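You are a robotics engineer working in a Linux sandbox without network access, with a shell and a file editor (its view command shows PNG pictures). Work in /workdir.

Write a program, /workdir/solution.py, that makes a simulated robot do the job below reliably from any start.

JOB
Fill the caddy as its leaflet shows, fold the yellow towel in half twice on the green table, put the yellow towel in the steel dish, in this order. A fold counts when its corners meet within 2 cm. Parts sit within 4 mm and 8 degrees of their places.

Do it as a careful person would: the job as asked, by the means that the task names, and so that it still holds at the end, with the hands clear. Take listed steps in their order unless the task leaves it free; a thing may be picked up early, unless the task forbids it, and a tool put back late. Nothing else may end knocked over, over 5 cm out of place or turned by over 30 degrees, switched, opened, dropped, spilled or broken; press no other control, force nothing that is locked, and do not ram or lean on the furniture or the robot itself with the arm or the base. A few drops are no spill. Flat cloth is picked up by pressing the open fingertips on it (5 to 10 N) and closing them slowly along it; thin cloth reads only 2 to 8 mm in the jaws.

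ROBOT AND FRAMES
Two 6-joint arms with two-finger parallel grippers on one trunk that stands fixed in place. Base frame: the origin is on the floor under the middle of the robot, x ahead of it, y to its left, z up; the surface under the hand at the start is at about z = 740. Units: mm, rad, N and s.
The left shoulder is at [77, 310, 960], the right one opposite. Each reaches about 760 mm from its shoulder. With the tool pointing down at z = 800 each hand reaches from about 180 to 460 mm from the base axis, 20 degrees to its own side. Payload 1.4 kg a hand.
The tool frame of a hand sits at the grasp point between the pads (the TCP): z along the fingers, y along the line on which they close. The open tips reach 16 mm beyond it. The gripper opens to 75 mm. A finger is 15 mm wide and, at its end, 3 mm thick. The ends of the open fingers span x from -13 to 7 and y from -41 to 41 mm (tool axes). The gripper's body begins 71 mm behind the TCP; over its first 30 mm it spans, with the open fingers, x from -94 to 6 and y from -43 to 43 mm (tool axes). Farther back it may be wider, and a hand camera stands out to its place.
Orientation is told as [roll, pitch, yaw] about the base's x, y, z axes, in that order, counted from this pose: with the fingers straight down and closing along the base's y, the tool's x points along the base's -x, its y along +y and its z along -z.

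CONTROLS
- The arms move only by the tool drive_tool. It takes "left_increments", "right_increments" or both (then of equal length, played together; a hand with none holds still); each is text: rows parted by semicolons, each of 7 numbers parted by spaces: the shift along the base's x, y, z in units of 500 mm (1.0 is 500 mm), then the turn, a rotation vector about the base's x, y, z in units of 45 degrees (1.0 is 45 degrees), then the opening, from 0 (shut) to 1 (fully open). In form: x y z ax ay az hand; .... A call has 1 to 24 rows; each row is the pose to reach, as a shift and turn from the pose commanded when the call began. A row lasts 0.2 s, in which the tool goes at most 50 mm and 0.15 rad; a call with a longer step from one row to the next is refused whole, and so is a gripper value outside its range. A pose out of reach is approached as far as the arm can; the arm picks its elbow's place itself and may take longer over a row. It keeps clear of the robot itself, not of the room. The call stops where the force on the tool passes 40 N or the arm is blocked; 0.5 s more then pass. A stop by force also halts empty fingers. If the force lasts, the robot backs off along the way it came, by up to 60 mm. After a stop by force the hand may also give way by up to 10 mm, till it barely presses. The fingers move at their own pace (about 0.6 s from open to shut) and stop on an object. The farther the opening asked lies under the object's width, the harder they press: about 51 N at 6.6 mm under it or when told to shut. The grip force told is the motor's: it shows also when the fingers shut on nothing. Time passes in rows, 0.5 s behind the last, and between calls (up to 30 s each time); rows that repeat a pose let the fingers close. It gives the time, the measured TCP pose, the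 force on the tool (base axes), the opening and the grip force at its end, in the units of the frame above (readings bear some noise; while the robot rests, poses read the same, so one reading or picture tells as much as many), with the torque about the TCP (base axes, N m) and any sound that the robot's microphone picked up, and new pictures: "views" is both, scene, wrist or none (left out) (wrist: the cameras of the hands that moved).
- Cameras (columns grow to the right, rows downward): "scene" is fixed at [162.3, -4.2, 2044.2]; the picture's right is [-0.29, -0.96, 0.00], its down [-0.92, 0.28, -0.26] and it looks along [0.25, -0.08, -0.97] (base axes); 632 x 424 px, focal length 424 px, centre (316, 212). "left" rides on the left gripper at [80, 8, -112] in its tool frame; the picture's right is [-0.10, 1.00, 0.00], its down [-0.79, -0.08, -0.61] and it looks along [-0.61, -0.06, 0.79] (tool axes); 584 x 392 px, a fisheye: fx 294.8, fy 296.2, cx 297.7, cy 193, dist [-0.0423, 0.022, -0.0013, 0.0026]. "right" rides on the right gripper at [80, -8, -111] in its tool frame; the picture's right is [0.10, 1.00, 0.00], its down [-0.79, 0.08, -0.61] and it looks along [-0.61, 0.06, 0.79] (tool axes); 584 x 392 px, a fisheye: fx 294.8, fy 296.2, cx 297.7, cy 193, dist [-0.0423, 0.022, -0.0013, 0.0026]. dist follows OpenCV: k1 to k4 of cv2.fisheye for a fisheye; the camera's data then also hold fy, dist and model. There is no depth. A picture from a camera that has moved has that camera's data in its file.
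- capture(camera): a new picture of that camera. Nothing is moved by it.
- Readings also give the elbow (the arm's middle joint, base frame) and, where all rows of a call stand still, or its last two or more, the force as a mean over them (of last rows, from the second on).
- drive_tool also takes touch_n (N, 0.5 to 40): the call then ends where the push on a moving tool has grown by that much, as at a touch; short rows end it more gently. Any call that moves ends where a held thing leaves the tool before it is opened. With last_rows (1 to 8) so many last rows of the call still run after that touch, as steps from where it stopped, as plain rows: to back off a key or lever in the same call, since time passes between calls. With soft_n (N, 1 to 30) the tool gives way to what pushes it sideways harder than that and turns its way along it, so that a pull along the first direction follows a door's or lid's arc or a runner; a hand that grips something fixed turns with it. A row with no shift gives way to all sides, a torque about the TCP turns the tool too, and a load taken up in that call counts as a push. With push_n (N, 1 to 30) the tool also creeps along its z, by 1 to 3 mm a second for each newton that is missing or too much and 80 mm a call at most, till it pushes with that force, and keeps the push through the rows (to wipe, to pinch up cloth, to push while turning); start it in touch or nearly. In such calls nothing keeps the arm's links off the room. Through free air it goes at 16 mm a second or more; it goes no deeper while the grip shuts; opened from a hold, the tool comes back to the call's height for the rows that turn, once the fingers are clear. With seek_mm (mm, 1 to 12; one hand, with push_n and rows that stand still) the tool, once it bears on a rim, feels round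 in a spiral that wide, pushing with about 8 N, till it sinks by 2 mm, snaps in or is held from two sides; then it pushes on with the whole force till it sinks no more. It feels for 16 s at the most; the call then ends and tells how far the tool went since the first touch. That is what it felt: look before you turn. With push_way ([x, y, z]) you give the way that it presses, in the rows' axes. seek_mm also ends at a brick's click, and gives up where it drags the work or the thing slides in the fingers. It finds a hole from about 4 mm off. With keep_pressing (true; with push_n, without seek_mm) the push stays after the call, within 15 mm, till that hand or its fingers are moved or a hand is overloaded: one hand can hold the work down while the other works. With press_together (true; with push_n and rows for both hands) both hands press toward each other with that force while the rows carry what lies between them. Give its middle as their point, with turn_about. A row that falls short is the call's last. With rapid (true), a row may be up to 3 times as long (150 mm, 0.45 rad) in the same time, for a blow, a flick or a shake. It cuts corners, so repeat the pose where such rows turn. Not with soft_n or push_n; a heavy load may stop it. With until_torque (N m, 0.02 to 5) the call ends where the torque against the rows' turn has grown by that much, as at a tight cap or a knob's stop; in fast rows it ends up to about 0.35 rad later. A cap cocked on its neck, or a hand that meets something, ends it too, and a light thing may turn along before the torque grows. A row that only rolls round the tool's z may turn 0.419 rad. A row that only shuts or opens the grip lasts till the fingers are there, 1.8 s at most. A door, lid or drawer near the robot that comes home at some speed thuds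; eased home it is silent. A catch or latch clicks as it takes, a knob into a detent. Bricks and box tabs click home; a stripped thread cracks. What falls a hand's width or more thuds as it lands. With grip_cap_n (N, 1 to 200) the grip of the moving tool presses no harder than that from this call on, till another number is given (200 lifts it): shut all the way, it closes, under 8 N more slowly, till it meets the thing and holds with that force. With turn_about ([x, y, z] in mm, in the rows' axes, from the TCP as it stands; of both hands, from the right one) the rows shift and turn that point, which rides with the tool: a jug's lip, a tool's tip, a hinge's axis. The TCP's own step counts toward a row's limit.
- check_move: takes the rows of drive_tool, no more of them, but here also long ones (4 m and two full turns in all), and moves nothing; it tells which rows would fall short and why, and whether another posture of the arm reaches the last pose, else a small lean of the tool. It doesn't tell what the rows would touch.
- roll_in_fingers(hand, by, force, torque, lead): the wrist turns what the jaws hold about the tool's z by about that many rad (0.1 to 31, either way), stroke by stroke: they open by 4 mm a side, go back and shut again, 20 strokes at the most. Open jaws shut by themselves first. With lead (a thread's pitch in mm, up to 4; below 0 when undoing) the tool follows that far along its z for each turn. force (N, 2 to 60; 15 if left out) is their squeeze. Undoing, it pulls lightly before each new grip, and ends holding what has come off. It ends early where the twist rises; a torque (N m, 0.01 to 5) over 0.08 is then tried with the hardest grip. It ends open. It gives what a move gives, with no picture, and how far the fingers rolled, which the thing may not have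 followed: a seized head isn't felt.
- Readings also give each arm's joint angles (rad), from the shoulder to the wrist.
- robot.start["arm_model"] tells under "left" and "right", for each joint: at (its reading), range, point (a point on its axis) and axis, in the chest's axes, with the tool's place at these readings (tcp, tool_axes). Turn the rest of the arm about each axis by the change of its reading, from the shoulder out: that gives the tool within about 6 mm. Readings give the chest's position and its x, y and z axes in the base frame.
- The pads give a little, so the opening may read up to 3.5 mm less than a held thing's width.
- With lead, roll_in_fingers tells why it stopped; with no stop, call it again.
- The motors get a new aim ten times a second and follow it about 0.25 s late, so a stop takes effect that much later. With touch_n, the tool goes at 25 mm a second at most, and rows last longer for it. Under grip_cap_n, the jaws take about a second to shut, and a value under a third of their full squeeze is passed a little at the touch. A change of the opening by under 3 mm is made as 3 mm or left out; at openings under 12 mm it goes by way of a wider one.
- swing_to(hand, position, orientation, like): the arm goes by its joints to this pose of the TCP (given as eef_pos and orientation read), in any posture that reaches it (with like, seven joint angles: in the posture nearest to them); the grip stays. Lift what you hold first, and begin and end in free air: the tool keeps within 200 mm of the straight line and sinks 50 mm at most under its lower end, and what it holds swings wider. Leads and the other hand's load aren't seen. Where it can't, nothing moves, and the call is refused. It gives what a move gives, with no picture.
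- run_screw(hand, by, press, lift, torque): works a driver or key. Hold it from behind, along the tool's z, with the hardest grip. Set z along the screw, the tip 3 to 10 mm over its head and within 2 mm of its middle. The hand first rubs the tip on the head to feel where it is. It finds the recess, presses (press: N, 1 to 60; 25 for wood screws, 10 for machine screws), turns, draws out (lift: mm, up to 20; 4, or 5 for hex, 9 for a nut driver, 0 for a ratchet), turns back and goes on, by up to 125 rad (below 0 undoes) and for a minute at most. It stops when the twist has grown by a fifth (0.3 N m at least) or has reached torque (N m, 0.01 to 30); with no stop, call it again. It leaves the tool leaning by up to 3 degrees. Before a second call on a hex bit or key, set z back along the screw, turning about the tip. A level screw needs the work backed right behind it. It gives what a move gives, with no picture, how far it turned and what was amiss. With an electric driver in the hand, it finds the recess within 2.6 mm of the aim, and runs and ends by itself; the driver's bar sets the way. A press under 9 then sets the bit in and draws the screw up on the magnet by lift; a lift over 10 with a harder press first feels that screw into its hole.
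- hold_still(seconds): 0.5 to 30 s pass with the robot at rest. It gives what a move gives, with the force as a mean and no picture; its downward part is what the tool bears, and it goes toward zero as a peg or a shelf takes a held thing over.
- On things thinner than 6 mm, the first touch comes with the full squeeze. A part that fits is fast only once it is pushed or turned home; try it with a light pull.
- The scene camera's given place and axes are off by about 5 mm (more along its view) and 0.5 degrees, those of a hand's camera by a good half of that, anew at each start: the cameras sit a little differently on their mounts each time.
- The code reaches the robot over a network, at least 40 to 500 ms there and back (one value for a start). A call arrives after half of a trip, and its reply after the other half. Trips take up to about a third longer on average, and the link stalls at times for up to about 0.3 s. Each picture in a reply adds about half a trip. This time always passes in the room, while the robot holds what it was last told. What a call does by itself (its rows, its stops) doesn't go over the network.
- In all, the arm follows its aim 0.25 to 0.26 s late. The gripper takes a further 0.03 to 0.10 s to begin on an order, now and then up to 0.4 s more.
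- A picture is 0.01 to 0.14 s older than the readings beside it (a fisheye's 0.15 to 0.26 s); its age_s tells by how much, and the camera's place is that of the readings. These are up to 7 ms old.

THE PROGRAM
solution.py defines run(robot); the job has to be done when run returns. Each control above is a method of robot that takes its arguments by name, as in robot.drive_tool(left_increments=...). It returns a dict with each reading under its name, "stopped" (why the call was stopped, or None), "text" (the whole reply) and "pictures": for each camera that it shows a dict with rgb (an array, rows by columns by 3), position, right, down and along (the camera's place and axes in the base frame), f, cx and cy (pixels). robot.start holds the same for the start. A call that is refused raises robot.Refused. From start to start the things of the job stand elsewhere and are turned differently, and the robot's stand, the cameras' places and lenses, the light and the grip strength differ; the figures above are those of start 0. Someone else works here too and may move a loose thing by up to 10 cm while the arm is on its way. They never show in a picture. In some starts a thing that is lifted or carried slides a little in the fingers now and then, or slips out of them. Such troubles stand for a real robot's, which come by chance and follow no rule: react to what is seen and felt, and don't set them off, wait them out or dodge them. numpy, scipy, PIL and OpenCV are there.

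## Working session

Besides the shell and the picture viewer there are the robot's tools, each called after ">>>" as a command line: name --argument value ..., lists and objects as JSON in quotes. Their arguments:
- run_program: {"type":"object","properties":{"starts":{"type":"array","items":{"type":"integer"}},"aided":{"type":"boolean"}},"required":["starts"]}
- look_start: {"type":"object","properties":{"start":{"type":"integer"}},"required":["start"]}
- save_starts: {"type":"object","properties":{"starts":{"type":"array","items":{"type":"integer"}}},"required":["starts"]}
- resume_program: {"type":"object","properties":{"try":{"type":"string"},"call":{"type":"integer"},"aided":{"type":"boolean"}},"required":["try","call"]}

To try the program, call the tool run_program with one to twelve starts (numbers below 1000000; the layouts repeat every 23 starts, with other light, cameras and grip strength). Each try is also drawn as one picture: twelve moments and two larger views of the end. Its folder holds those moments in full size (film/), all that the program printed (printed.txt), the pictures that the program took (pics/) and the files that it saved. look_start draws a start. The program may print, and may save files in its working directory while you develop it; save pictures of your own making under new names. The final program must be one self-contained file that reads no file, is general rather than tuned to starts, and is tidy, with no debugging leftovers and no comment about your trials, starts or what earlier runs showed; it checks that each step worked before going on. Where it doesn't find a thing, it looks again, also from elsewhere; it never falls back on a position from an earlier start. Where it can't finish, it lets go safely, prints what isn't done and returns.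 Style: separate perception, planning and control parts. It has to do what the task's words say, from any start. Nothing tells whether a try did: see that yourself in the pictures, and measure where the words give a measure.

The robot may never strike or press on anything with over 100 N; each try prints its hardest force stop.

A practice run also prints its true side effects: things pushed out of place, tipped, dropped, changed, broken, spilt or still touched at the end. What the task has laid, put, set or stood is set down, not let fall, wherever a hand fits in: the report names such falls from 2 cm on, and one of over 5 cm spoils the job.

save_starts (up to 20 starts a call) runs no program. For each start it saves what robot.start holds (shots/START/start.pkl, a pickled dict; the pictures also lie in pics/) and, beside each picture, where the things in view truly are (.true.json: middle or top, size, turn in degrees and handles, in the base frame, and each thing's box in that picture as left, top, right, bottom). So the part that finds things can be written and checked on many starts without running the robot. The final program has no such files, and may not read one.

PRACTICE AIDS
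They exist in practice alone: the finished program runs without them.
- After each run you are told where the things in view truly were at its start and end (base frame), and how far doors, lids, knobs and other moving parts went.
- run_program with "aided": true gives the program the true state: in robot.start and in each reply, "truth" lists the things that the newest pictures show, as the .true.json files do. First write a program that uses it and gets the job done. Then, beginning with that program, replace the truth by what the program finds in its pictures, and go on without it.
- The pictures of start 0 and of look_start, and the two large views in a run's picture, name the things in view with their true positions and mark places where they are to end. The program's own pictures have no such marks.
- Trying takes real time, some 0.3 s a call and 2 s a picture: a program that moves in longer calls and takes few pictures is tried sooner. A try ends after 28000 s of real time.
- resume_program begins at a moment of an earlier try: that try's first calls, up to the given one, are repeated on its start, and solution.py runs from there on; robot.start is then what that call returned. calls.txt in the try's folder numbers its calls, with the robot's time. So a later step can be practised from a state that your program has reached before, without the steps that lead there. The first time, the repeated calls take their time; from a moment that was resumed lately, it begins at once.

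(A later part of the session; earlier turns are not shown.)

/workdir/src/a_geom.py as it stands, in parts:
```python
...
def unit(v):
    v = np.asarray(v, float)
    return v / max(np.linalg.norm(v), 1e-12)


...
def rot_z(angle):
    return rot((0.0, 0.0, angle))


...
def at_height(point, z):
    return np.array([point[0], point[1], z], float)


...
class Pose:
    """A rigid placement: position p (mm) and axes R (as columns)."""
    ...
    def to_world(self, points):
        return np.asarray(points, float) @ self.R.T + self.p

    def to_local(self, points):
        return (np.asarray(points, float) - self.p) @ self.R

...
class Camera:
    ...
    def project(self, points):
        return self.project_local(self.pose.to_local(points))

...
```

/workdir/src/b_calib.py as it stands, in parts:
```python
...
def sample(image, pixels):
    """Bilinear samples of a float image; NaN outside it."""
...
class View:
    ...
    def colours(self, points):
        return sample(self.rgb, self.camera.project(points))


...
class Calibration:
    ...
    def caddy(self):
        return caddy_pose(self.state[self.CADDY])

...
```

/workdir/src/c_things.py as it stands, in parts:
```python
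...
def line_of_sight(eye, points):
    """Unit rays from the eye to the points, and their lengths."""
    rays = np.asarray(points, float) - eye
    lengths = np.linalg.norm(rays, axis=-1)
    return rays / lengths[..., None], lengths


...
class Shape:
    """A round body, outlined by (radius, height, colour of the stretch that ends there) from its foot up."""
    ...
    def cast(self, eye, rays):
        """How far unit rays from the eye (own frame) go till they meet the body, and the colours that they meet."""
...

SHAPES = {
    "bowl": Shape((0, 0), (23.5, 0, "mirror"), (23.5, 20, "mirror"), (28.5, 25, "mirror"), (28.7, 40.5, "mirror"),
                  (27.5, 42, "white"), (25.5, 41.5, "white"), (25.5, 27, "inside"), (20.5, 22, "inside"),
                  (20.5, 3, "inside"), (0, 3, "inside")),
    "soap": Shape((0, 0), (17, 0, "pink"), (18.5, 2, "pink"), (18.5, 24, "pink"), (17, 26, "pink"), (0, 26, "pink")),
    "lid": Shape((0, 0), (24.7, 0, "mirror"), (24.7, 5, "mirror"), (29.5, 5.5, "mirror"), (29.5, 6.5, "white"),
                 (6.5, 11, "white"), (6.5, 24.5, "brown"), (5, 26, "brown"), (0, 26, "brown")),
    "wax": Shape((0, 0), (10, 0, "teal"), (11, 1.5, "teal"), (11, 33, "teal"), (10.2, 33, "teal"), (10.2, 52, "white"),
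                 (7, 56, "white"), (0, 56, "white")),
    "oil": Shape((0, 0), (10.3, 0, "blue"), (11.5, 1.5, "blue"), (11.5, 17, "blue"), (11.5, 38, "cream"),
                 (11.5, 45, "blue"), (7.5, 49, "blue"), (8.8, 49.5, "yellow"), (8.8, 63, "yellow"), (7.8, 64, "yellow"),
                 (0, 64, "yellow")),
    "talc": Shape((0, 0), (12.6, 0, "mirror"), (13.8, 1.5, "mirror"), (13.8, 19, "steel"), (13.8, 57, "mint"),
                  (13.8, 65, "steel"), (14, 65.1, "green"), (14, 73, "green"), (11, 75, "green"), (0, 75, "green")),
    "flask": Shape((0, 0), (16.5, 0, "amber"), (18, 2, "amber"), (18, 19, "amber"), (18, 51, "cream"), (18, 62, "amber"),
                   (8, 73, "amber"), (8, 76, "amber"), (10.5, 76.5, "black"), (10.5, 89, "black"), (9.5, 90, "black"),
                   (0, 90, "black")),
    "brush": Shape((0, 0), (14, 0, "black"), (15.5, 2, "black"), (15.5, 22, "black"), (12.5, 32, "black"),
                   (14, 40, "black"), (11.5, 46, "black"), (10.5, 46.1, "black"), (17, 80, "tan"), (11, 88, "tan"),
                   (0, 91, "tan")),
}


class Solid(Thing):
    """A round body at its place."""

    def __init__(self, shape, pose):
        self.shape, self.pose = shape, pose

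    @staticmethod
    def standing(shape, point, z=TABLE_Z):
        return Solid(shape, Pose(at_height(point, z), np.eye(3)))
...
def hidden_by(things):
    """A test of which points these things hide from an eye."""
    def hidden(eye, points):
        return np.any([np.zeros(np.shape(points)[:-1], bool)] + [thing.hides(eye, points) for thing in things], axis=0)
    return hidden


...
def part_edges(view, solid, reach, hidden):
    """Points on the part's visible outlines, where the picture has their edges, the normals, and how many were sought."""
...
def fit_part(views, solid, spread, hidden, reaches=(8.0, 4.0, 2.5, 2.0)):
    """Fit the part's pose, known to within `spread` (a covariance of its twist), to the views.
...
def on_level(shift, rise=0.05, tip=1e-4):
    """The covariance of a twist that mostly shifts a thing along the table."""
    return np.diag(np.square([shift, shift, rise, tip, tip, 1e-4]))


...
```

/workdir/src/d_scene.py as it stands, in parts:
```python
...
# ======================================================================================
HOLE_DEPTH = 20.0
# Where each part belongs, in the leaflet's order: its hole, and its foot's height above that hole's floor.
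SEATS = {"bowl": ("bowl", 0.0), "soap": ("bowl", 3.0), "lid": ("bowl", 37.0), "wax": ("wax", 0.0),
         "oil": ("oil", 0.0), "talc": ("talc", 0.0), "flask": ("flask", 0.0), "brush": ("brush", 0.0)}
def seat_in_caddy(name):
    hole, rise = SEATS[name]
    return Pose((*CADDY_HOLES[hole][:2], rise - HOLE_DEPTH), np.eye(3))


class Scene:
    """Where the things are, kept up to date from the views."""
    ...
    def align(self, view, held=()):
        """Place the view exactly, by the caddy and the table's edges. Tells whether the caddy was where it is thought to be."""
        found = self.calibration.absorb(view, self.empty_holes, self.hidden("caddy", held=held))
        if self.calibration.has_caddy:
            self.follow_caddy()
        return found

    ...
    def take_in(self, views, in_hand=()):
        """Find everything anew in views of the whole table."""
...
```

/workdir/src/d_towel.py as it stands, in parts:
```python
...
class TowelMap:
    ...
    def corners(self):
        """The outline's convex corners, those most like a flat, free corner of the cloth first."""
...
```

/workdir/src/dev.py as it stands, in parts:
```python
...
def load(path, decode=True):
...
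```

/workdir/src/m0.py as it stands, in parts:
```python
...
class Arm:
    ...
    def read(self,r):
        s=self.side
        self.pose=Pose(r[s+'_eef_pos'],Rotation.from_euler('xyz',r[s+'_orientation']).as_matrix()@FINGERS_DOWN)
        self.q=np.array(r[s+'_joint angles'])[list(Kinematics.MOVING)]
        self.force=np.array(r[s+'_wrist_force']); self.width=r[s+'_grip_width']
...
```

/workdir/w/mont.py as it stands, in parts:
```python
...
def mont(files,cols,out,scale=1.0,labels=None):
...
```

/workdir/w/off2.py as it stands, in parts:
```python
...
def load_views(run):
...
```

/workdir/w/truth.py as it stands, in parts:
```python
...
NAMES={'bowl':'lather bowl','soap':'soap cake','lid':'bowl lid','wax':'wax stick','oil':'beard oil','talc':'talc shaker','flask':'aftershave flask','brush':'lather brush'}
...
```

```bash
cd /workdir; cat src/d_towel.py src/x0.py; cat w/pics.py w/off2.py w/p5.py w/truth.py
```

```text
from c_things import *  # build: drop

# ======================================================================================
# Perception: the towel
# ======================================================================================
CLOTH_Z = TABLE_Z + 3.0


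def is_towel(rgb):
    r, g, b = rgb[..., 0], rgb[..., 1], rgb[..., 2]
    return (g > 1.6 * b) & (g > 0.74 * r) & (g < 1.04 * r) & (r > 25)


def fit_line(points):
    """A point on the best straight line through the points, its direction and their scatter about it."""
    middle = points.mean(axis=0)
    values, vectors = np.linalg.eigh((points - middle).T @ (points - middle) / len(points))
    direction = vectors[:, -1] * (np.sign(vectors[:, -1] @ (points[-1] - points[0])) or 1.0)
    return middle, direction, math.sqrt(max(values[-2], 0.0))


def crossing(first, second):
    """Where two level lines (point, direction) meet."""
    (p, u), (q, v) = first[:2], second[:2]
    return p + u * np.cross(q - p, v)[2] / (np.cross(u, v)[2] + 1e-9)


class Corner:
    """A corner of the outline; `ahead` leaves it anticlockwise along the outline and `behind` clockwise."""

    def __init__(self, point, ahead, behind, flaw, index):
        self.point, self.ahead, self.behind, self.flaw, self.index = point, ahead, behind, flaw, index
        self.inward = unit(ahead + behind)


class TowelMap:
    """The towel's outline on the table, put together from views."""

    STEP = 2.0

    def __init__(self, middle, half=450.0, cell=2.0, z=CLOTH_Z):
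        self.grid, self.z = Grid(np.asarray(middle)[:2] - half, np.asarray(middle)[:2] + half, cell), z
        self.points = self.grid.points(z)
        self.rgb = np.full(self.points.shape, np.nan, np.float32)
        self.quality = np.zeros(self.grid.shape)
        self.bare = np.zeros(self.grid.shape, bool)
        self.mask = self.bare.copy()
        self.outline = np.zeros((0, 3))
        self.eyes = []

    def add(self, view, hidden=None):
        rgb = view.colours(self.points)
        sight = view.camera.pose.p - self.points
        length = np.linalg.norm(sight, axis=-1)
        quality = np.where(np.isfinite(rgb[..., 0]), (sight[..., 2] / length) ** 3 * 300.0 / (length + 300.0), 0.0)
        if hidden is not None:
            quality[hidden(view.camera.pose.p, self.points)] = 0.0
        better = quality > self.quality
        self.rgb[better], self.quality[better] = rgb[better], quality[better]
        self.bare |= ndimage.binary_erosion(is_table(rgb) & (quality > 0.1))
        self.eyes.append(view.camera.pose.p)
        self._trace()

    def _trace(self):
        mask = ndimage.binary_closing(is_towel(self.rgb) & ~self.bare, iterations=2)
        labels, count = ndimage.label(ndimage.binary_opening(mask))
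        sizes = np.bincount(labels.ravel())[1:] * self.grid.cell ** 2
        if count == 0 or sizes.max() < 1500.0:
            self.mask, self.outline = np.zeros_like(mask), np.zeros((0, 3))
            return
        self.mask = ndimage.binary_fill_holes(ndimage.binary_dilation(labels == sizes.argmax() + 1) & mask)
        fine = cv2.resize(cv2.GaussianBlur(self.mask.astype(np.float32), (0, 0), 0.7), None, fx=2, fy=2)
        contours = cv2.findContours((fine > 0.42).astype(np.uint8), cv2.RETR_EXTERNAL, cv2.CHAIN_APPROX_NONE)[0]
        points = self.grid.place(max(contours, key=len)[:, 0, ::-1] / 2.0 - 0.25, self.z)
        points = ndimage.gaussian_filter1d(points, 1.0, axis=0, mode="wrap")
        points = points[::-1] if np.cross(points, np.roll(points, -1, axis=0))[:, 2].sum() < 0 else points
        run = np.concatenate([[0.0], np.cumsum(np.linalg.norm(np.diff(points, axis=0), axis=1))])
        self.outline = np.stack([np.interp(np.arange(0.0, run[-1], self.STEP), run, axis) for axis in points.T], 1)

    @property
    def area(self):
        return self.mask.sum() * self.grid.cell ** 2

    @property
    def middle(self):
        return self.points[self.mask].mean(axis=0)

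    def doubtful(self, least=0.2):
        """Points of the outline next to which the table has not been seen well."""
        near = ndimage.minimum_filter(self.quality, 7)
        return self.outline[self.grid.lookup(near, self.outline) < least]

    def stretch(self, index, first, last):
        """The outline from `first` to `last` mm onward from the point with this index."""
        steps = np.arange(round(first / self.STEP), round(last / self.STEP), 1 if last > first else -1)
        return self.outline[(index + steps) % len(self.outline)]

    def corners(self):
        """The outline's convex corners, those most like a flat, free corner of the cloth first."""
        if len(self.outline) < 60:
            return []
        ahead, behind = (np.roll(self.outline, k, axis=0) - self.outline for k in (-10, 10))
        angles = np.arctan2(np.cross(ahead, behind)[:, 2], np.sum(ahead * behind, axis=1)) % (2 * math.pi)
        peaks = (angles == ndimage.minimum_filter1d(angles, 17, mode="wrap")) & (angles < 2.5)
        shade = np.nan_to_num(self.rgb[..., 0])
        seen = ndimage.minimum_filter(self.quality, 5) > 0.05
        corners = []
        for index in np.flatnonzero(peaks):
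            lines = [fit_line(self.stretch(index, sign * 6.0, sign * 46.0)) for sign in (1.0, -1.0)]
            point, angle = crossing(*lines), math.acos(np.clip(lines[0][1] @ lines[1][1], -1.0, 1.0))
            blunt = np.linalg.norm(self.stretch(index, -10.0, 10.0) - point, axis=1).min()
            point = point if blunt < 8.0 else self.outline[index]
            patch = point + np.array([a * lines[0][1] + b * lines[1][1]
                                      for a in range(7, 46, 4) for b in range(7, 46, 4) if a + b < 62])
            tones = self.grid.lookup(shade, patch)
            flaw = ((angle - math.pi / 2) / 0.3) ** 2 + (max(blunt - 2.0, 0.0) / 3.0) ** 2
            flaw += (lines[0][2] ** 2 + lines[1][2] ** 2) / 1.2 ** 2 + (tones.std() / (tones.mean() + 1) / 0.1) ** 2
            if self.grid.lookup(seen, self.stretch(index, -20.0, 20.0)).min() > 0.5:
                corners.append(Corner(point, lines[0][1], lines[1][1], math.sqrt(flaw), index))
        return sorted(corners, key=lambda corner: corner.flaw)


class Heap(Thing):
    """The towel as something to keep clear of: a mound over its outline."""

    def __init__(self, towel):
        self.grid, self.middle = towel.grid, towel.middle
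        self.gaps = towel.grid.cell * (ndimage.distance_transform_edt(~towel.mask)
                                       - ndimage.distance_transform_edt(towel.mask))

    def distance(self, points):
        gaps, heights = self.grid.lookup(self.gaps, points, 200.0), np.asarray(points)[..., 2] - TABLE_Z
        return np.maximum(np.maximum(gaps + 8.0, heights - 55.0), 0.7 * (gaps + heights))

    def hides(self, eye, points):
        rays = line_of_sight(eye, points)[0]
        return np.any([self.distance(points - back * rays) < -3.0 for back in (10.0, 25.0, 40.0)], axis=0)
"""dev-only: aided experiment helpers"""
from g_moves import *
import dev, pickle, time
np.set_printoptions(precision=1,suppress=True,linewidth=170)
def log(*a):
    with open('dbg.txt','a') as f: print(*a,file=f)
class X(Operator):
    def __init__(s,robot):
        s.robot=dev.Recorder(robot); super().__init__(s.robot); s.cal=s.calibration; s.T=s.robot.truth; s.K=s.rig.kinematics
    def save(s,tag):
        r=s.robot; s.robot=s.rig.robot=None; pickle.dump((s,r.n),open(f'state_{tag}.pkl','wb')); s.robot=s.rig.robot=r; log('saved',tag,'call',r.n)
    @staticmethod
    def resume(robot,path):
        s,n=pickle.load(open(path,'rb')); s.robot=s.rig.robot=dev.Recorder(robot); s.robot.truth.update({**s.T,**s.robot.truth}); s.T=s.robot.truth; s.robot.n=n; return s
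    def tow(s,tag=''):
        t=s.T['yellow towel']; c=np.array(t['own_corners']); log(s.robot.n,tag,'corners',c.astype(int).tolist(),'open',t['lies_open'],'top',t['top_z'],'' if t['call']==s.robot.n else 'OLD'); return c
    def reach(s,side,p,yaw=None,tilt=0.0,rise=0,lean=True):
        """tips at p; tilt radial (lean ok) or about closing axis"""
        az=s.K[side].azimuth(p); yaw=az if yaw is None else yaw
        for t in np.arange(tilt,1.3,0.05):
            R=rot(-t*heading(az+math.pi/2))@hand_axes(yaw) if lean else hand_axes(yaw,t*np.sign(math.cos(yaw-az)))
            P=tip_pose(p,R)
            if s.space.reaches(side,P) and s.space.reaches(side,P.shifted((0,0,rise))): return P
    def go(s,side,goal,opening=None,**o):
        try: super().go(side,goal,opening,**o)
        except Trouble as e:
            log('TROUBLE',e,s.robot.n,goal.p,[l[:200] for l in s.rig.reply['text'].split('\n') if 'reach' in l or 'stopped' in l])
            if 'free way' in str(e): s.rig.move(side,*s.space.sweep(side,s.rig.hand(side),goal),opening=opening)
    def both(s,ways,**o):
        ok=s.rig.follow(ways,**o)
        if not ok: log('SHORT',s.robot.n,[l[:200] for l in s.rig.reply['text'].split('\n') if 'reach' in l or 'stopped' in l])
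        return ok
    def calibrate(s,sides=SIDES):
        cad=s.T['wooden caddy']; c=np.array(cad['centre']); s.cal.set_caddy([c[0],c[1],math.radians(cad['yaw'])])
        s.cal.set_table([*s.T['green table']['top'][:2],0]); s.tab=np.array(s.T['green table']['top'])
        s.space.obstacles['leaflet']=Block.box(Pose(s.tab+[250,300,133],np.eye(3)),(110,260,133))
        s.space.obstacles['dish']=Block.box(Pose(s.tab+[-165,-385,15],np.eye(3)),(108,143,15))
        s.space.obstacles['caddy']=Block.box(Pose(at_height(c,785),rot_z(math.radians(cad['yaw']))),(110,56,48))
        for side in SIDES: s.look(side)
        for side in sides:
            s.park(other(side)); eyes=[]
            for h in (300,220): eyes.append(s.view(side,at_height(c,764),(h,),avoid=eyes).camera.pose.p)
        s.park('left')
    def top(s,M,tag,C=()):
        c=np.array(s.T['yellow towel']['own_corners'])
        im=np.nan_to_num(M.rgb).clip(0,255).astype(np.uint8)[::-1,::-1,::-1].copy(); px=lambda q:(int(M.grid.shape[1]-1-M.grid.cells(q)[1]),int(M.grid.shape[0]-1-M.grid.cells(q)[0]))
        for i,q in enumerate(c): cv2.putText(im,str(i),(px(q)[0]-4,px(q)[1]+4),0,.4,(0,0,255),1)
        for q in C[:5]: cv2.putText(im,'%.1f'%q.flaw,(px(q.point-30*q.inward)[0]-10,px(q.point-30*q.inward)[1]+4),0,.4,(255,255,255),1)
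        o=px(M.middle); o=np.clip(o,150,M.grid.shape[0]-150); cv2.imwrite(f'top_{s.robot.n:03d}_{tag}.png',im[o[1]-150:o[1]+150,o[0]-150:o[0]+150]); pickle.dump((M.grid,M.rgb,M.quality,M.bare,c),open(f'map_{s.robot.n:03d}.pkl','wb'))
    def survey(s,tag,side='right',size=150,heights=(300,360,420),cell=2.0):
        mid=at_height(s.T['yellow towel']['centre'],743); M=TowelMap(mid,225*cell,cell); pts=mid+np.array([(a,b,0) for a in (-size,0,size) for b in (-size,0,size)])
        for k in range(4):
            M.add(s.view(side,pts,heights,avoid=M.eyes)); pts=M.doubtful(0.12)
            if len(pts)<3: break
            pts=pts[::3]; pts=pts+(pts-M.middle)/np.linalg.norm(pts-M.middle,axis=1)[:,None]*25
        c=s.tow(tag); C=M.corners(); log(' views',k+1,'area',M.area,'found',[(q.point[:2].round().tolist(),round(q.flaw,1),round(float(np.linalg.norm(c-q.point,axis=1).min()))) for q in C[:5]])
        s.top(M,tag,C); return M,c
    def near(s,M,c):
        q=min(M.corners(),key=lambda q:np.linalg.norm(q.point-c))
        if np.linalg.norm(q.point-c)>30: log('corner not found',c); d=unit(at_height(M.middle-c,0)); return Corner(at_height(c,743),rot_z(-.785)@d,rot_z(.785)@d,9,0)
        return q
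    def pinch(s,poses,opening=40,force=6,rows=6,lift=25,shot=False):
        rig=s.rig
        for k,P in poses.items(): s.go(k,P.shifted((0,0,45)),opening)
        s.both({k:[P.shifted((0,0,8))] for k,P in poses.items()},step=25); rig.settle({k:P.shifted((0,0,8)) for k,P in poses.items()},1.0,2)
        up={k:rig.arms[k].aim for k in poses}; f0={k:rig.arms[k].force for k in poses}
        rig.nudge({k:np.array([0,0,-8,0,0,0])+rig.arms[k].give(P,-force*UP,P.to_world((0,0,16))) for k,P in poses.items()},step=10,rest=2)
        for k,P in poses.items(): log(s.robot.n,k,'press dev',P.twist_to(rig.hand(k))[:3],'f',rig.arms[k].force-f0[k],'tilt',round(math.degrees(math.acos(min(1,-P.R[2,2])))))
        if shot:
            for k in poses: rig.picture(k)
        if not rig.grip({k:0 for k in poses},rows): log('cut',rig.reply['stopped'][:70]); rig.grip({k:0 for k in poses},2)
        rig.drive({k:straight(rig.arms[k].aim,up[k].shifted((0,0,lift-8)),12,.1)+[up[k].shifted((0,0,lift-8))] for k in poses})
        for k in poses:
            log(s.robot.n,k,'width',rig.arms[k].width)
            if shot: rig.picture(k)
        return {k:rig.arms[k].width>1.0 for k in poses}
    def release(s,sides,opening=40,lift=60):
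        s.rig.grip({k:opening for k in sides},3); s.rig.follow({k:[s.space.lifted(k,s.rig.hand(k),s.rig.hand(k).p[2]+lift)] for k in sides},step=25)
    def take(s,side,q,along,sign=1,across=None,side_in=16,**o):
        """ridge along edge `along` of corner q"""
        for op in (40,52,64):
            n=unit(np.cross(UP,along)); n=n*np.sign(n@q.inward); oth=q.ahead if abs(q.ahead@along)<.7 else q.behind
            pt=q.point+side_in*along+oth*(op/2+5)/max(oth@n,.6)
            P=s.reach(side,at_height(pt,741),bearing(sign*along),rise=45,lean=False)
            if s.pinch({side:P},op,**o)[side]: return P,op
        log('TAKE FAILED'); return P,op
    def options(s,side,q,end,inward_end):
        out=[]
        for along in (q.ahead,q.behind):
            for sign in (1,-1):
                pt=at_height(q.point+28*q.inward,741); P=s.reach(side,pt,bearing(sign*along),rise=45,lean=False)
                if P is None or s.space.clearance(side,P,40,ignore=('arm',))<3: continue
                for off in (0,.3,-.3,.6,-.6,.9,-.9):
                    yaw=bearing(sign*along)+wrap(inward_end+off-bearing(q.inward)); Q=s.reach(side,at_height(end,742),yaw,rise=30)
                    if Q is not None: out.append((abs(off)+2*math.acos(min(1,-P.R[2,2]))+abs(Q.R[2,1])*2+.2*(sign<0),along,sign,Q))
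        return min(out,key=lambda o:o[0])
    def carry(s,side,q,end,inward_end,up=15):
        cost,along,sign,Q=s.options(side,q,end,inward_end); log('carry cost',cost)
        s.take(side,q,along,sign)
        s.both({side:s.space.sweep(side,s.rig.hand(side),Q.shifted((0,0,up)))},step=25)
        s.rig.move(side,Q.shifted((0,0,5)),step=15); s.release([side])
import sys,glob; sys.path.insert(0,'/workdir/src'); sys.path.insert(0,'/workdir/w')
import dev,cv2; from mont import mont
# usage: pics.py run[,run..] from to [cols] [scale] [cams]
runs=sys.argv[1].split(','); a,b=int(sys.argv[2]),int(sys.argv[3]); cols=int(sys.argv[4]) if len(sys.argv)>4 else 4; sc=float(sys.argv[5]) if len(sys.argv)>5 else .75
cams=sys.argv[6] if len(sys.argv)>6 else 'slr'
ims=[];lab=[]
for run in runs:
  for n,name,kw,r in dev.load(f'/workdir/runs/{run}/log.pkl',False):
    if a<=n<=b:
        for c,p in r['pictures'].items():
            if c[0] in cams: ims.append(cv2.imdecode(p['rgb'],1)[...,::-1].copy()); lab.append(f'{run[-7:]} {n}{c[0]}')
mont(ims,cols,'/workdir/w/a.png',scale=sc,labels=lab); print(len(ims))
"""offline: survey views -> calibration"""
import sys,pickle,time,json,glob; sys.path.insert(0,'/workdir/src'); sys.path.insert(0,'/workdir/w')
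from c_things import *; import dev; from mont import mont; from truth import NAMES
from off import tool,mkview,nohide
def load_views(run):
    L=dev.load(f'/workdir/runs/{run}/log.pkl'); st=L[0][3]; T={}
    for l in L:
        for t in l[3].get('truth',[]): T.setdefault(t['name'],t)
    K={s:Kinematics(st['arm_model'][s],np.array(st['chest position'])) for s in SIDES}; cal=Calibration(K); V={}; nom={}; w={}
    for s in SIDES:
        v=mkview(st,s); nom[s]=v.tool_read.inverse()@v.camera.pose; cal.mounts[s]=measure_mount([v],nom[s])
    for n,name,kw,r in L:
        for s in SIDES:
            w[s]=r.get(s+'_grip_width',w.get(s))
            if s in r['pictures']:
                p=r['pictures'][s]; read=Camera(p).pose@nom[s].inverse(); v=View(s,p,read,K[s].inverse(read)[0],w[s]); v.mask_hand(cal.mounts[s]); cal.place(v); V[n,s]=v
    return cal,V,T
def orient(cal,views,verbose=False):
    best=max((search_caddy(v,Grid((50,-500),(700,700),4.),np.arange(0,6.28,.1),CADDY_HOLES)+(k,) for k,v in enumerate(views[:4])),key=lambda b:b[0]); cal.set_caddy(best[1])
    f=[cal.absorb(v,CADDY_HOLES,nohide) for v in [views[best[2]]]+views[:best[2]]+views[best[2]+1:]]
    for v in views: cal.place(v)
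    cal.set_table(search_table(views)); t0=cal.state[cal.TABLE].copy()
    g=[cal.absorb(v,CADDY_HOLES,nohide) for v in views]
    g=[cal.absorb(v,CADDY_HOLES,nohide) for v in views]
    if verbose: print(round(best[0],2),f,g,t0*[1,1,57.3])
if __name__=='__main__':
    for d in sorted(glob.glob('/workdir/runs/012_*'))[int(sys.argv[1])::2]:
        run=d.split('/')[-1]; t=time.time(); cal,V,T=load_views(run); orient(cal,list(V.values()),False)
        c=T['wooden caddy']; print(run,'cad err',(cal.state[cal.CADDY]*[1,1,57.3]-[*c['centre'][:2],c['yaw']%360]).round(1),'tab err',(cal.state[cal.TABLE]*[1,1,57.3]-[*T['green table']['top'][:2],0]).round(1),'%.0fs'%(time.time()-t))
        for v in V.values(): v.whole=None
        pickle.dump((cal,V,T),open(f'/workdir/w/v_{run}.pkl','wb'))
import sys; sys.path.insert(0,'/workdir/w')
from p2 import *
cal,V,T=pickle.load(open('/workdir/w/v006.pkl','rb'))
order=dict(bowl=9,lid=11,soap=13,wax=15,talc=17,brush=19,oil=21,flask=23)
ims=[]; k0=int(sys.argv[1])
for name,n in order.items():
    sh=SHAPES[name]; v=V[n+k0,'left']; s=Solid.standing(sh,T[NAMES[name]]['centre'])
    s,share=fit_part([v],s,on_level(6,2,.01),hidden_by([]),(14,8,4,2.5,2)); c=s.pose.p+UP*sh.height/2; print(name,round(share,2),s.pose.p.round(1))
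    eye=v.camera.pose.p; d=unit(c-eye); r=unit(np.cross(d,UP)); u=np.cross(r,d)
    a,b=np.meshgrid(np.arange(-36,36,.16),np.arange(50,-50,-.16)); P=c+a[...,None]*r+b[...,None]*u
    im=(np.nan_to_num(sample(v.whole,v.camera.project(P)))*1.2).clip(0,255).astype(np.uint8)[...,::-1].copy()
    col=sh.cast(s.pose.to_local(eye),line_of_sight(eye,P)[0]@s.pose.R)[1]; e=(col!=np.roll(col,1,0))|(col!=np.roll(col,1,1)); im[e]=(0,0,255); ims.append(im)
mont(ims,4,'/workdir/w/a.png')
import json,glob,numpy as np
NAMES={'bowl':'lather bowl','soap':'soap cake','lid':'bowl lid','wax':'wax stick','oil':'beard oil','talc':'talc shaker','flask':'aftershave flask','brush':'lather brush'}
def truth(s):
    T={}
    for f in glob.glob(f'/workdir/shots/{s}/**/*.true.json',recursive=True):
        j=json.load(open(f)); j=j['things'] if isinstance(j,dict) else j
        for t in j: T.setdefault(t['name'],t)
    return T
```

View /workdir/start0/pics/000_scene.png

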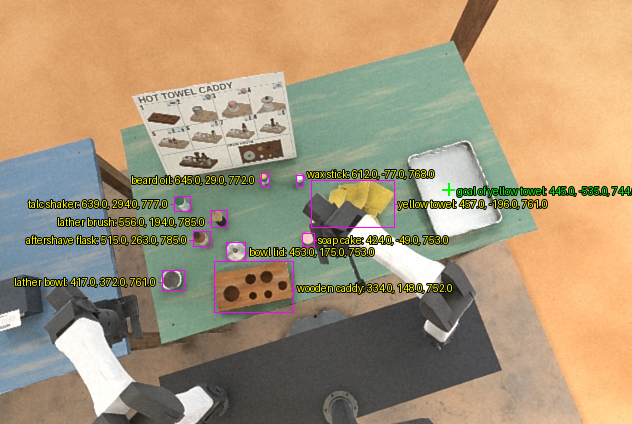

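```bash
cd /workdir; ls runs | tail -12; cat > w/s1.py <<'EOF'
"""collect aligned close views from caddy runs"""
import sys,glob; sys.path.insert(0,'/workdir/w')
from off2 import *
from d_scene import *
run=sys.argv[1]
L=dev.load(f'/workdir/runs/{run}/log.pkl',False); cal,V,T=load_views(run)
truth={n:{t['name']:t for t in r.get('truth',[])} for n,name,kw,r in L}
keys=[k for k in V if k[0]>0]; sc=Scene(cal); sc.take_in([V[k] for k in keys[:10]]); out=[]; cur={}
for k in keys:
    v=V[k]; cur.update(truth[k[0]]); c=cur['wooden caddy']; C=Pose(at_height(c['centre'],764),rot_z(math.radians(c['yaw'])))
    sc.seated={}; held=[]; state={}
    for name in SEATS:
        t=cur.get(NAMES[name])
        if t is None: continue
        foot=np.array(t['centre'])-UP*SHAPES[name].height/2; loc=C.to_local(foot); seat=seat_in_caddy(name).p+3*UP
        S=Solid(SHAPES[name],Pose(cal.caddy.to_world(loc),np.eye(3))); sc.things[name]=S
        if np.linalg.norm(loc-seat)<2.6: sc.seated[name]=Pose(seat,np.eye(3)); state[name]='seat'
        elif abs(foot[2]-740)<1.1: state[name]='table'
    f=sc.align(v)
    near=[n for n in state if NAMES[n] in truth[k[0]] and np.linalg.norm(sc.things[n].pose.p-v.camera.pose.p)<270]
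    if near:
        v.whole=None; v.rgb=v.rgb.astype(np.float16); out.append((k,v,f,dict(sc.things),{n:state[n] for n in near}))
pickle.dump(out,open(f'/workdir/w/s_{run}.pkl','wb')); print(run,len(keys),len(out),sum(bool(o[2]) for o in out))
EOF
for r in $(ls runs | grep ^013); do echo $r; done | xargs -P2 -n1 python3 w/s1.py; python3 - <<'EOF'
import json,sys; sys.path.insert(0,'/workdir/w')
from truth import *
for k,t in truth(0).items(): print({a:b for a,b in t.items() if a not in('box',)})
EOF
```

```text
012_start19
012_start2
012_start20
012_start3
012_start5
012_start8
013_start0
013_start20
013_start3
013_start5
014_start20
014_start5
013_start20 98 88 70
013_start0 122 30 9
013_start3 111 95 89
013_start5 121 95 75
{'name': 'wooden caddy', 'centre': [334.0, 148.0, 752.0], 'size': [220.0, 112.0, 24.0], 'yaw': -96.0, 'tilt': 0, 'foot_top_z': [740.0, 764.0]}
{'name': 'lather bowl', 'centre': [417.0, 372.0, 761.0], 'size': [58.0, 57.0, 42.0], 'yaw': -16.0, 'tilt': 0, 'foot_top_z': [740.0, 782.0]}
{'name': 'lather brush', 'centre': [556.0, 194.0, 785.0], 'size': [34.0, 34.0, 91.0], 'yaw': 5.0, 'tilt': 0, 'foot_top_z': [740.0, 831.0]}
{'name': 'wax stick', 'centre': [612.0, -77.0, 768.0], 'size': [22.0, 22.0, 56.0], 'yaw': -128.0, 'tilt': 0, 'foot_top_z': [740.0, 796.0]}
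{'name': 'aftershave flask', 'centre': [515.0, 263.0, 785.0], 'size': [36.0, 36.0, 90.0], 'yaw': 12.0, 'tilt': 0, 'foot_top_z': [740.0, 830.0]}
{'name': 'talc shaker', 'centre': [639.0, 294.0, 777.0], 'size': [28.0, 28.0, 75.0], 'yaw': -107.0, 'tilt': 0, 'foot_top_z': [740.0, 815.0]}
{'name': 'beard oil', 'centre': [645.0, 29.0, 772.0], 'size': [23.0, 23.0, 64.0], 'yaw': 129.0, 'tilt': 0, 'foot_top_z': [740.0, 804.0]}
{'name': 'soap cake', 'centre': [424.0, -49.0, 753.0], 'size': [37.0, 37.0, 26.0], 'yaw': 31.0, 'tilt': 0, 'foot_top_z': [740.0, 766.0]}
{'name': 'bowl lid', 'centre': [453.0, 175.0, 753.0], 'size': [59.0, 59.0, 26.0], 'yaw': -81.0, 'tilt': 0, 'foot_top_z': [740.0, 766.0]}
{'name': 'yellow towel', 'centre': [457.0, -196.0, 761.0], 'corners': [[378.0, -171.0, 743.0], [489.0, -355.0, 743.0], [562.0, -224.0, 744.0], [479.0, -77.0, 752.0]], 'top_z': 802.0, 'own_corners': [[446.0, -113.0, 746.0], [368.0, -255.0, 748.0], [489.0, -355.0, 743.0], [538.0, -161.0, 743.0]], 'lies_open': 0.32}
{'name': 'green table', 'top': [610.0, -150.0, 740.0], 'size': [1180.0, 700.0], 'yaw': -90.0}
{'name': 'steel dish', 'top': [445.0, -535.0, 744.0], 'size': [204.0, 274.0], 'yaw': -90.0}
```

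```bash
cd /workdir; cat > w/s2.py <<'EOF'
import sys,glob,pickle; sys.path.insert(0,'/workdir/src'); sys.path.insert(0,'/workdir/w')
from d_scene import *; from mont import mont
np.set_printoptions(precision=1,suppress=True,linewidth=170)
D=[o for f in sorted(glob.glob('/workdir/w/s_013*.pkl')) for o in pickle.load(open(f,'rb'))]
def cases(name,most=26):
    out=[]
    for k,v,f,things,state in D:
        if name not in state or (name=='soap' and state[name]=='seat') or (state[name]=='seat' and not f): continue
        S=things[name]; z=740 if state[name]=='table' else 747+{'lid':36}.get(name,0)
        e=v.camera.pose.p
        if any(np.linalg.norm(e-o[0].camera.pose.p)<15 and np.linalg.norm(o[1]-S.pose.p)<5 for o in out): continue
        out.append((v,at_height(S.pose.p,z),hidden_by([t for n,t in things.items() if n not in(name,'towel') and not(name=='lid' and n=='bowl')]),state[name]))
    out.sort(key=lambda o:np.linalg.norm(o[0].camera.pose.p-o[1])+(o[3]=='seat')*60); out=out[:most]
    for o in out: o[0].rgb=o[0].rgb.astype(np.float32)
    return out
def show(name,shape,C,n=6):
    ims=[]
    for v,p,hid,st in C[:n]:
        s,share=fit_part([v],Solid(shape,Pose(p,np.eye(3))),on_level(4,.05),hid); c=s.pose.p+UP*shape.height/2
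        eye=v.camera.pose.p; d=unit(c-eye); r=unit(np.cross(d,UP)); u=np.cross(r,d)
        a,b=np.meshgrid(np.arange(-36,36,.17),np.arange(42,-42,-.17)); P=c+a[...,None]*r+b[...,None]*u
        im=(np.nan_to_num(sample(v.rgb,v.camera.project(P)))*1.1).clip(0,255).astype(np.uint8)[...,::-1].copy()
        col=shape.cast(s.pose.to_local(eye),line_of_sight(eye,P)[0]@s.pose.R)[1]; e=((col!=np.roll(col,1,0))|(col!=np.roll(col,1,1)))&((np.indices(col.shape).sum(0)//4)%2==0); im[e]=(0,0,255); ims.append(im)
    return ims
def refine(name):
    sh=SHAPES[name]; C=cases(name); cols=[COLOUR_NAMES[c] for c in sh.colours[:-1]]; c0=sh.corners.copy(); n=len(c0)
    for it in range(3):
        rows=[];rhs=[];m=0; shares=[]
        for j,(v,p,hid,st) in enumerate(C):
            s,share=fit_part([v],Solid(sh,Pose(p,np.eye(3))),on_level(3,.05),hid); shares.append(share)
            if share<.3: continue
            pts,edges,normals,_=part_edges(v,s,3.0,hid); rz=np.stack([np.hypot(pts[:,0],pts[:,1]),pts[:,2]],1)
            off,sides=rz[:,None]-sh.corners[:-1],np.diff(sh.corners,axis=0); t=np.clip((off*sides).sum(-1)/((sides**2).sum(-1)+1e-9),0,1)
            i=np.linalg.norm(off-t[...,None]*sides,axis=-1).argmin(1); t=t[np.arange(len(i)),i]
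            f=lambda d:np.sum((v.camera.project(s.pose.to_world(pts+d))-edges)*normals,1); e=f(0); spoke=pts*[1,1,0]/rz[:,:1]
            J=np.zeros((len(e),2*n+3*len(C))); r=np.arange(len(e)); dr,dz=f(spoke)-e,f(UP)-e
            for idx,w in((i,1-t),(i+1,t)): J[r,2*idx]+=w*dr; J[r,2*idx+1]+=w*dz
            for a in range(3): J[:,2*n+3*j+a]=f(np.eye(3)[a])-e
            w=(1+(e/.8)**2)**-.75/.5/3; rows.append(J*w[:,None]); rhs.append(-e*w)
        N=2*n+3*len(C); P=np.eye(N)*np.r_[np.full(2*n,1/1.0),np.tile([.3,.3,1/.5],len(C))]; rows.append(P); rhs.append(np.r_[(c0-sh.corners).ravel(),np.zeros(3*len(C))])
        for a in range(n):
            for b in range(2):
                if c0[a,b]==0: r=np.zeros((1,N)); r[0,2*a+b]=100; rows.append(r); rhs.append([0])
                if a and abs(c0[a,b]-c0[a-1,b])<.15: r=np.zeros((1,N)); r[0,2*a+b]=100; r[0,2*a-2+b]=-100; rows.append(r); rhs.append([0])
        x=np.linalg.lstsq(np.vstack(rows),np.concatenate(rhs),rcond=None)[0]; c=(sh.corners+x[:2*n].reshape(n,2)).round(2); c[c0==0]=0
        sh=Shape(tuple(c[0]),*[(*a,b) for a,b in zip(c[1:],cols)])
        if it in(0,2): print(name,len(C),'share',np.round(np.median(shares),2),'dz',x[2*n+2::3].mean().round(2))
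    print(' ',[(float(round(a,1)),float(round(b,1))) for a,b in sh.corners]); return sh,C
if __name__=='__main__':
    ims=[]
    for name in sys.argv[1].split(','): sh,C=refine(name); ims+=show(name,sh,C[::2],4)
    mont(ims,4,'/workdir/w/a.png',scale=.85)
EOF
python3 w/s2.py wax,oil,flask,brush,soap; python3 w/s2.py bowl,lid,talc
```

```text
wax 26 share 0.61 dz 0.0
wax 26 share 0.8 dz 0.0
  [(0.0, 0.0), (10.4, 0.0), (10.8, 0.6), (10.8, 33.8), (9.8, 33.8), (9.8, 52.6), (7.5, 55.8), (0.0, 55.8)]
oil 26 share 0.36 dz 0.0
oil 26 share 0.73 dz 0.01
  [(0.0, 0.0), (11.1, 0.0), (11.3, 0.8), (11.3, 18.2), (11.3, 39.9), (11.3, 44.6), (7.6, 49.8), (8.5, 50.4), (8.5, 63.2), (8.0, 63.7), (0.0, 63.7)]
flask 26 share 0.0 dz 0.0
flask 26 share 0.0 dz -0.0
  [(0.0, 0.0), (17.0, 0.0), (18.0, 1.8), (18.0, 21.0), (18.0, 51.6), (18.0, 60.8), (7.8, 72.6), (7.8, 76.0), (10.4, 76.1), (10.4, 88.8), (9.5, 90.0), (0.0, 90.0)]
brush 26 share 0.34 dz 0.01
brush 26 share 0.51 dz 0.02
  [(0.0, 0.0), (14.1, 0.0), (14.8, 1.4), (14.8, 20.9), (12.4, 31.8), (14.1, 40.5), (12.5, 46.7), (9.6, 46.8), (16.6, 80.9), (11.2, 88.7), (0.0, 91.0)]
soap 10 share 0.69 dz 0.0
soap 10 share 0.75 dz -0.0
  [(0.0, 0.0), (17.0, 0.0), (18.6, 2.8), (18.6, 23.2), (16.6, 26.0), (0.0, 26.0)]
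bowl 26 share 0.0 dz 0.0
bowl 26 share 0.0 dz 0.01
  [(0.0, 0.0), (23.5, 0.0), (23.5, 20.0), (28.7, 25.0), (29.0, 41.0), (27.9, 42.6), (26.2, 41.6), (26.2, 27.0), (20.5, 22.0), (20.5, 3.0), (0.0, 3.0)]
lid 26 share 0.67 dz 0.01
lid 26 share 0.93 dz 0.02
  [(0.0, 0.0), (24.7, 0.0), (24.7, 5.0), (29.8, 7.0), (29.8, 7.0), (6.9, 11.1), (6.9, 24.2), (5.5, 25.9), (0.0, 25.9)]
talc 26 share 0.53 dz 0.01
talc 26 share 0.68 dz 0.02
  [(0.0, 0.0), (13.2, 0.0), (14.1, 1.3), (14.1, 19.5), (14.1, 57.5), (14.1, 65.6), (14.0, 65.7), (14.0, 72.9), (11.8, 75.2), (0.0, 75.2)]
```

View /workdir/w/a.png

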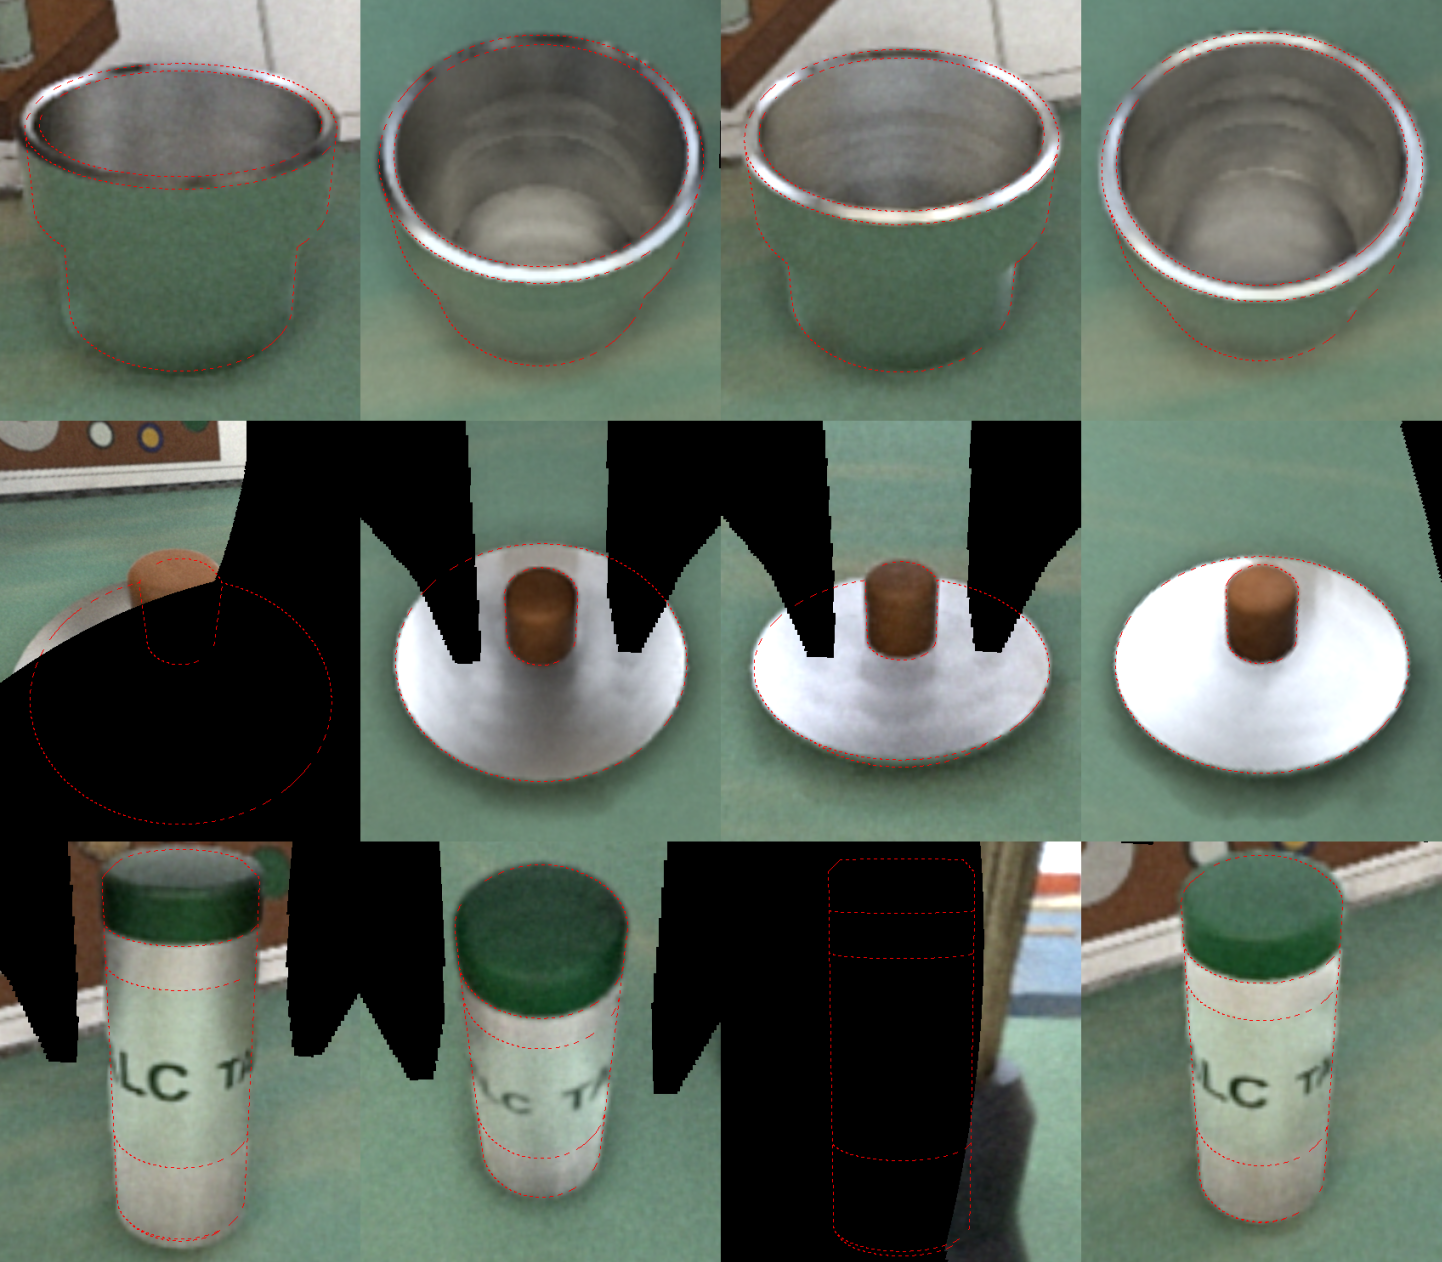

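```bash
cd /workdir; python3 - <<'EOF'
import re
s=open('src/c_things.py').read()
a=s.index('SHAPES = {'); b=s.index('class Solid')
s=s[:a]+'''SHAPES = {
    "bowl": Shape((0, 0), (23.5, 0, "mirror"), (23.5, 20, "mirror"), (28.6, 25, "mirror"), (29, 40.8, "mirror"),
                  (27.7, 42.3, "white"), (26, 41.4, "white"), (26, 27, "inside"), (20.5, 22, "inside"),
                  (20.5, 4, "inside"), (0, 4, "inside")),
    "soap": Shape((0, 0), (17, 0, "pink"), (18.6, 2.6, "pink"), (18.6, 23.3, "pink"), (16.7, 26, "pink"), (0, 26, "pink")),
    "lid": Shape((0, 0), (24.7, 0, "mirror"), (24.7, 5.8, "mirror"), (29.7, 6.2, "mirror"), (29.7, 7, "white"),
                 (6.9, 11.1, "white"), (6.9, 24.2, "brown"), (5.5, 26, "brown"), (0, 26, "brown")),
    "wax": Shape((0, 0), (10.3, 0, "teal"), (10.9, 0.8, "teal"), (10.9, 33.8, "teal"), (9.9, 33.8, "teal"),
                 (9.9, 52.6, "white"), (7.5, 55.9, "white"), (0, 55.9, "white")),
    "oil": Shape((0, 0), (10.8, 0, "blue"), (11.4, 0.9, "blue"), (11.4, 18.2, "blue"), (11.4, 39.9, "cream"),
                 (11.4, 44.6, "blue"), (7.6, 49.8, "blue"), (8.5, 50.4, "yellow"), (8.5, 63.2, "yellow"),
                 (7.9, 63.8, "yellow"), (0, 63.8, "yellow")),
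    "talc": Shape((0, 0), (13.2, 0, "steel"), (14, 1.3, "steel"), (14, 19.5, "steel"), (14, 57.5, "mint"),
                  (14, 65.6, "steel"), (14.1, 65.7, "green"), (14.1, 72.9, "green"), (11.8, 75.1, "green"),
                  (0, 75.1, "green")),
    "flask": Shape((0, 0), (17, 0, "amber"), (18, 1.8, "amber"), (18, 21, "amber"), (18, 51.6, "cream"),
                   (18, 60.8, "amber"), (7.8, 72.6, "amber"), (7.8, 75.8, "amber"), (10.4, 76.1, "black"),
                   (10.4, 88.8, "black"), (9.5, 90, "black"), (0, 90, "black")),
    "brush": Shape((0, 0), (14.1, 0, "black"), (15, 1.4, "black"), (15, 21, "black"), (12.4, 31.8, "black"),
                   (14.1, 40.5, "black"), (12.3, 46.6, "black"), (9.8, 46.8, "black"), (16.7, 80.8, "tan"),
                   (11.2, 88.7, "tan"), (0, 91, "tan")),
}


'''+s[b:]
open('src/c_things.py','w').write(s)
s=open('src/d_scene.py').read()
s=s.replace('HOLE_DEPTH = 20.0','HOLE_DEPTH = 17.0').replace('("bowl", 3.0)','("bowl", 4.0)').replace('("bowl", 37.0)','("bowl", 36.0)')
open('src/d_scene.py','w').write(s)
EOF
python3 - <<'EOF'
import sys,glob; sys.path.insert(0,'/workdir/src'); import dev,numpy as np
seen=0
for f in sorted(glob.glob('/workdir/runs/013*/log.pkl')):
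    last=None
    for n,name,kw,r in dev.load(f,False):
        for l in r.get('text','').split('\n'):
            if 'out of reach' in l or (r.get('stopped') and l.startswith('stopped')):
                if last is None or n>last+6:
                    s='left' if 'left_increments' in kw else 'right'
                    print(f[14:26],n,s,l[:260],np.round(r[s+'_eef_pos']),np.round(r[s+'_joint angles'],2),np.round(r[s+'_elbow']))
                last=n
import subprocess
print(subprocess.run('grep -l check_move runs/*/calls.txt',shell=True,capture_output=True,text=True).stdout)
EOF
```

```text
013_start20/ 31 left left hand out of reach, approached as far as the arm can: row 1 (row 1: the arm would meet the robot's body; short by 5.0 mm and 0.0 rad) [263. 199. 820.] [ 0.4  -0.28  0.    2.82  0.04  1.4  -0.32] [  11.  321. 1214.]
013_start20/ 90 left stopped in row 2 (left hand): the force on the tool passed its limit at 40 N (the readings are from after the stop); the commanded pose is now the measured one [261. 198. 816.] [ 0.48  0.11  0.    2.4   0.52  1.58 -0.02] [ 104.  277. 1222.]
013_start3/l 202 right right hand out of reach, approached as far as the arm can: row 1 (row 1: the arm would meet the robot's body; short by 3.0 mm and 0.017 rad) [195.  58. 815.] [1.2  0.61 0.   1.69 0.71 1.54 0.02] [ 122. -141. 1177.]
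013_start3/l 233 right right hand out of reach, approached as far as the arm can: row 3 (row 3: the arm would meet the robot's body; short by 3.0 mm and 0.0 rad) [196.  61. 815.] [1.19 0.59 0.   1.71 0.67 1.52 0.02] [ 122. -145. 1179.]
013_start3/l 253 right right hand out of reach, approached as far as the arm can: row 3 (row 3: the arm would meet the robot's body; short by 4.0 mm and 0.0 rad) [197.  60. 814.] [1.19 0.59 0.   1.73 0.65 1.53 0.02] [ 122. -146. 1180.]
runs/003_start0/calls.txt
runs/010_start21/calls.txt
```

```bash
cd /workdir; python3 - <<'EOF'
import sys,glob; sys.path.insert(0,'/workdir/src'); import dev,numpy as np
k=0
for n,name,kw,r in dev.load('/workdir/runs/010_start21/log.pkl',False):
    if name=='check_move':
        k+=1
        if k in(1,5,9): print(list(r.keys()),r['text'][:700],'\n')
print(k)
EOF
ls w | tr '\n' ' '
```

```text
['stopped', 'text', 'every row is in reach', 'truth', 'pictures'] every row is in reach 

['stopped', 'text', 'right hand would fall short', 'truth', 'pictures'] right hand would fall short: row 2 (row 2: the arm would meet the robot's body; short by 21.0 mm and 0.0 rad; no clear posture reaches the last pose from here) 

['stopped', 'text', 'right hand would fall short', 'truth', 'pictures'] right hand would fall short: row 2 (row 2: the arm would meet the robot's body; short by 65.0 mm and 0.0 rad; no clear posture reaches the last pose from here; it does with the tool turned by [-0.367, 0.367, 0.0] rad about the base axes) 

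12
a.png b.png c.png d.png f1.py fitlib.py kin0.py lay.py lay2.py mont.py o0.txt off.py off2.py p1.py p2.py p3.py p4.py p5.py p6.py p7.py pics.py s1.py s2.py s_012_start0.pkl s_012_start1.pkl s_012_start12.pkl s_012_start13.pkl s_012_start14.pkl s_012_start17.pkl s_012_start19.pkl s_012_start2.pkl s_012_start20.pkl s_012_start3.pkl s_012_start5.pkl s_012_start8.pkl s_013_start0.pkl s_013_start20.pkl s_013_start3.pkl s_013_start5.pkl sol_caddy.py t1.py t10.py t11.py t2.py t3.py t4.py t5.py t6.py t7.py t8.py t9.py tops.py true_cams.pkl truth.py v006.pkl v_012_start0.pkl v_012_start1.pkl v_012_start12.pkl v_012_start13.pkl v_012_start14.pkl v_012_start17.pkl v_012_start19.pkl v_012_start2.pkl v_012_start20.pkl v_012_start3.pkl v_012_start5.pkl v_012_start8.pkl 
```

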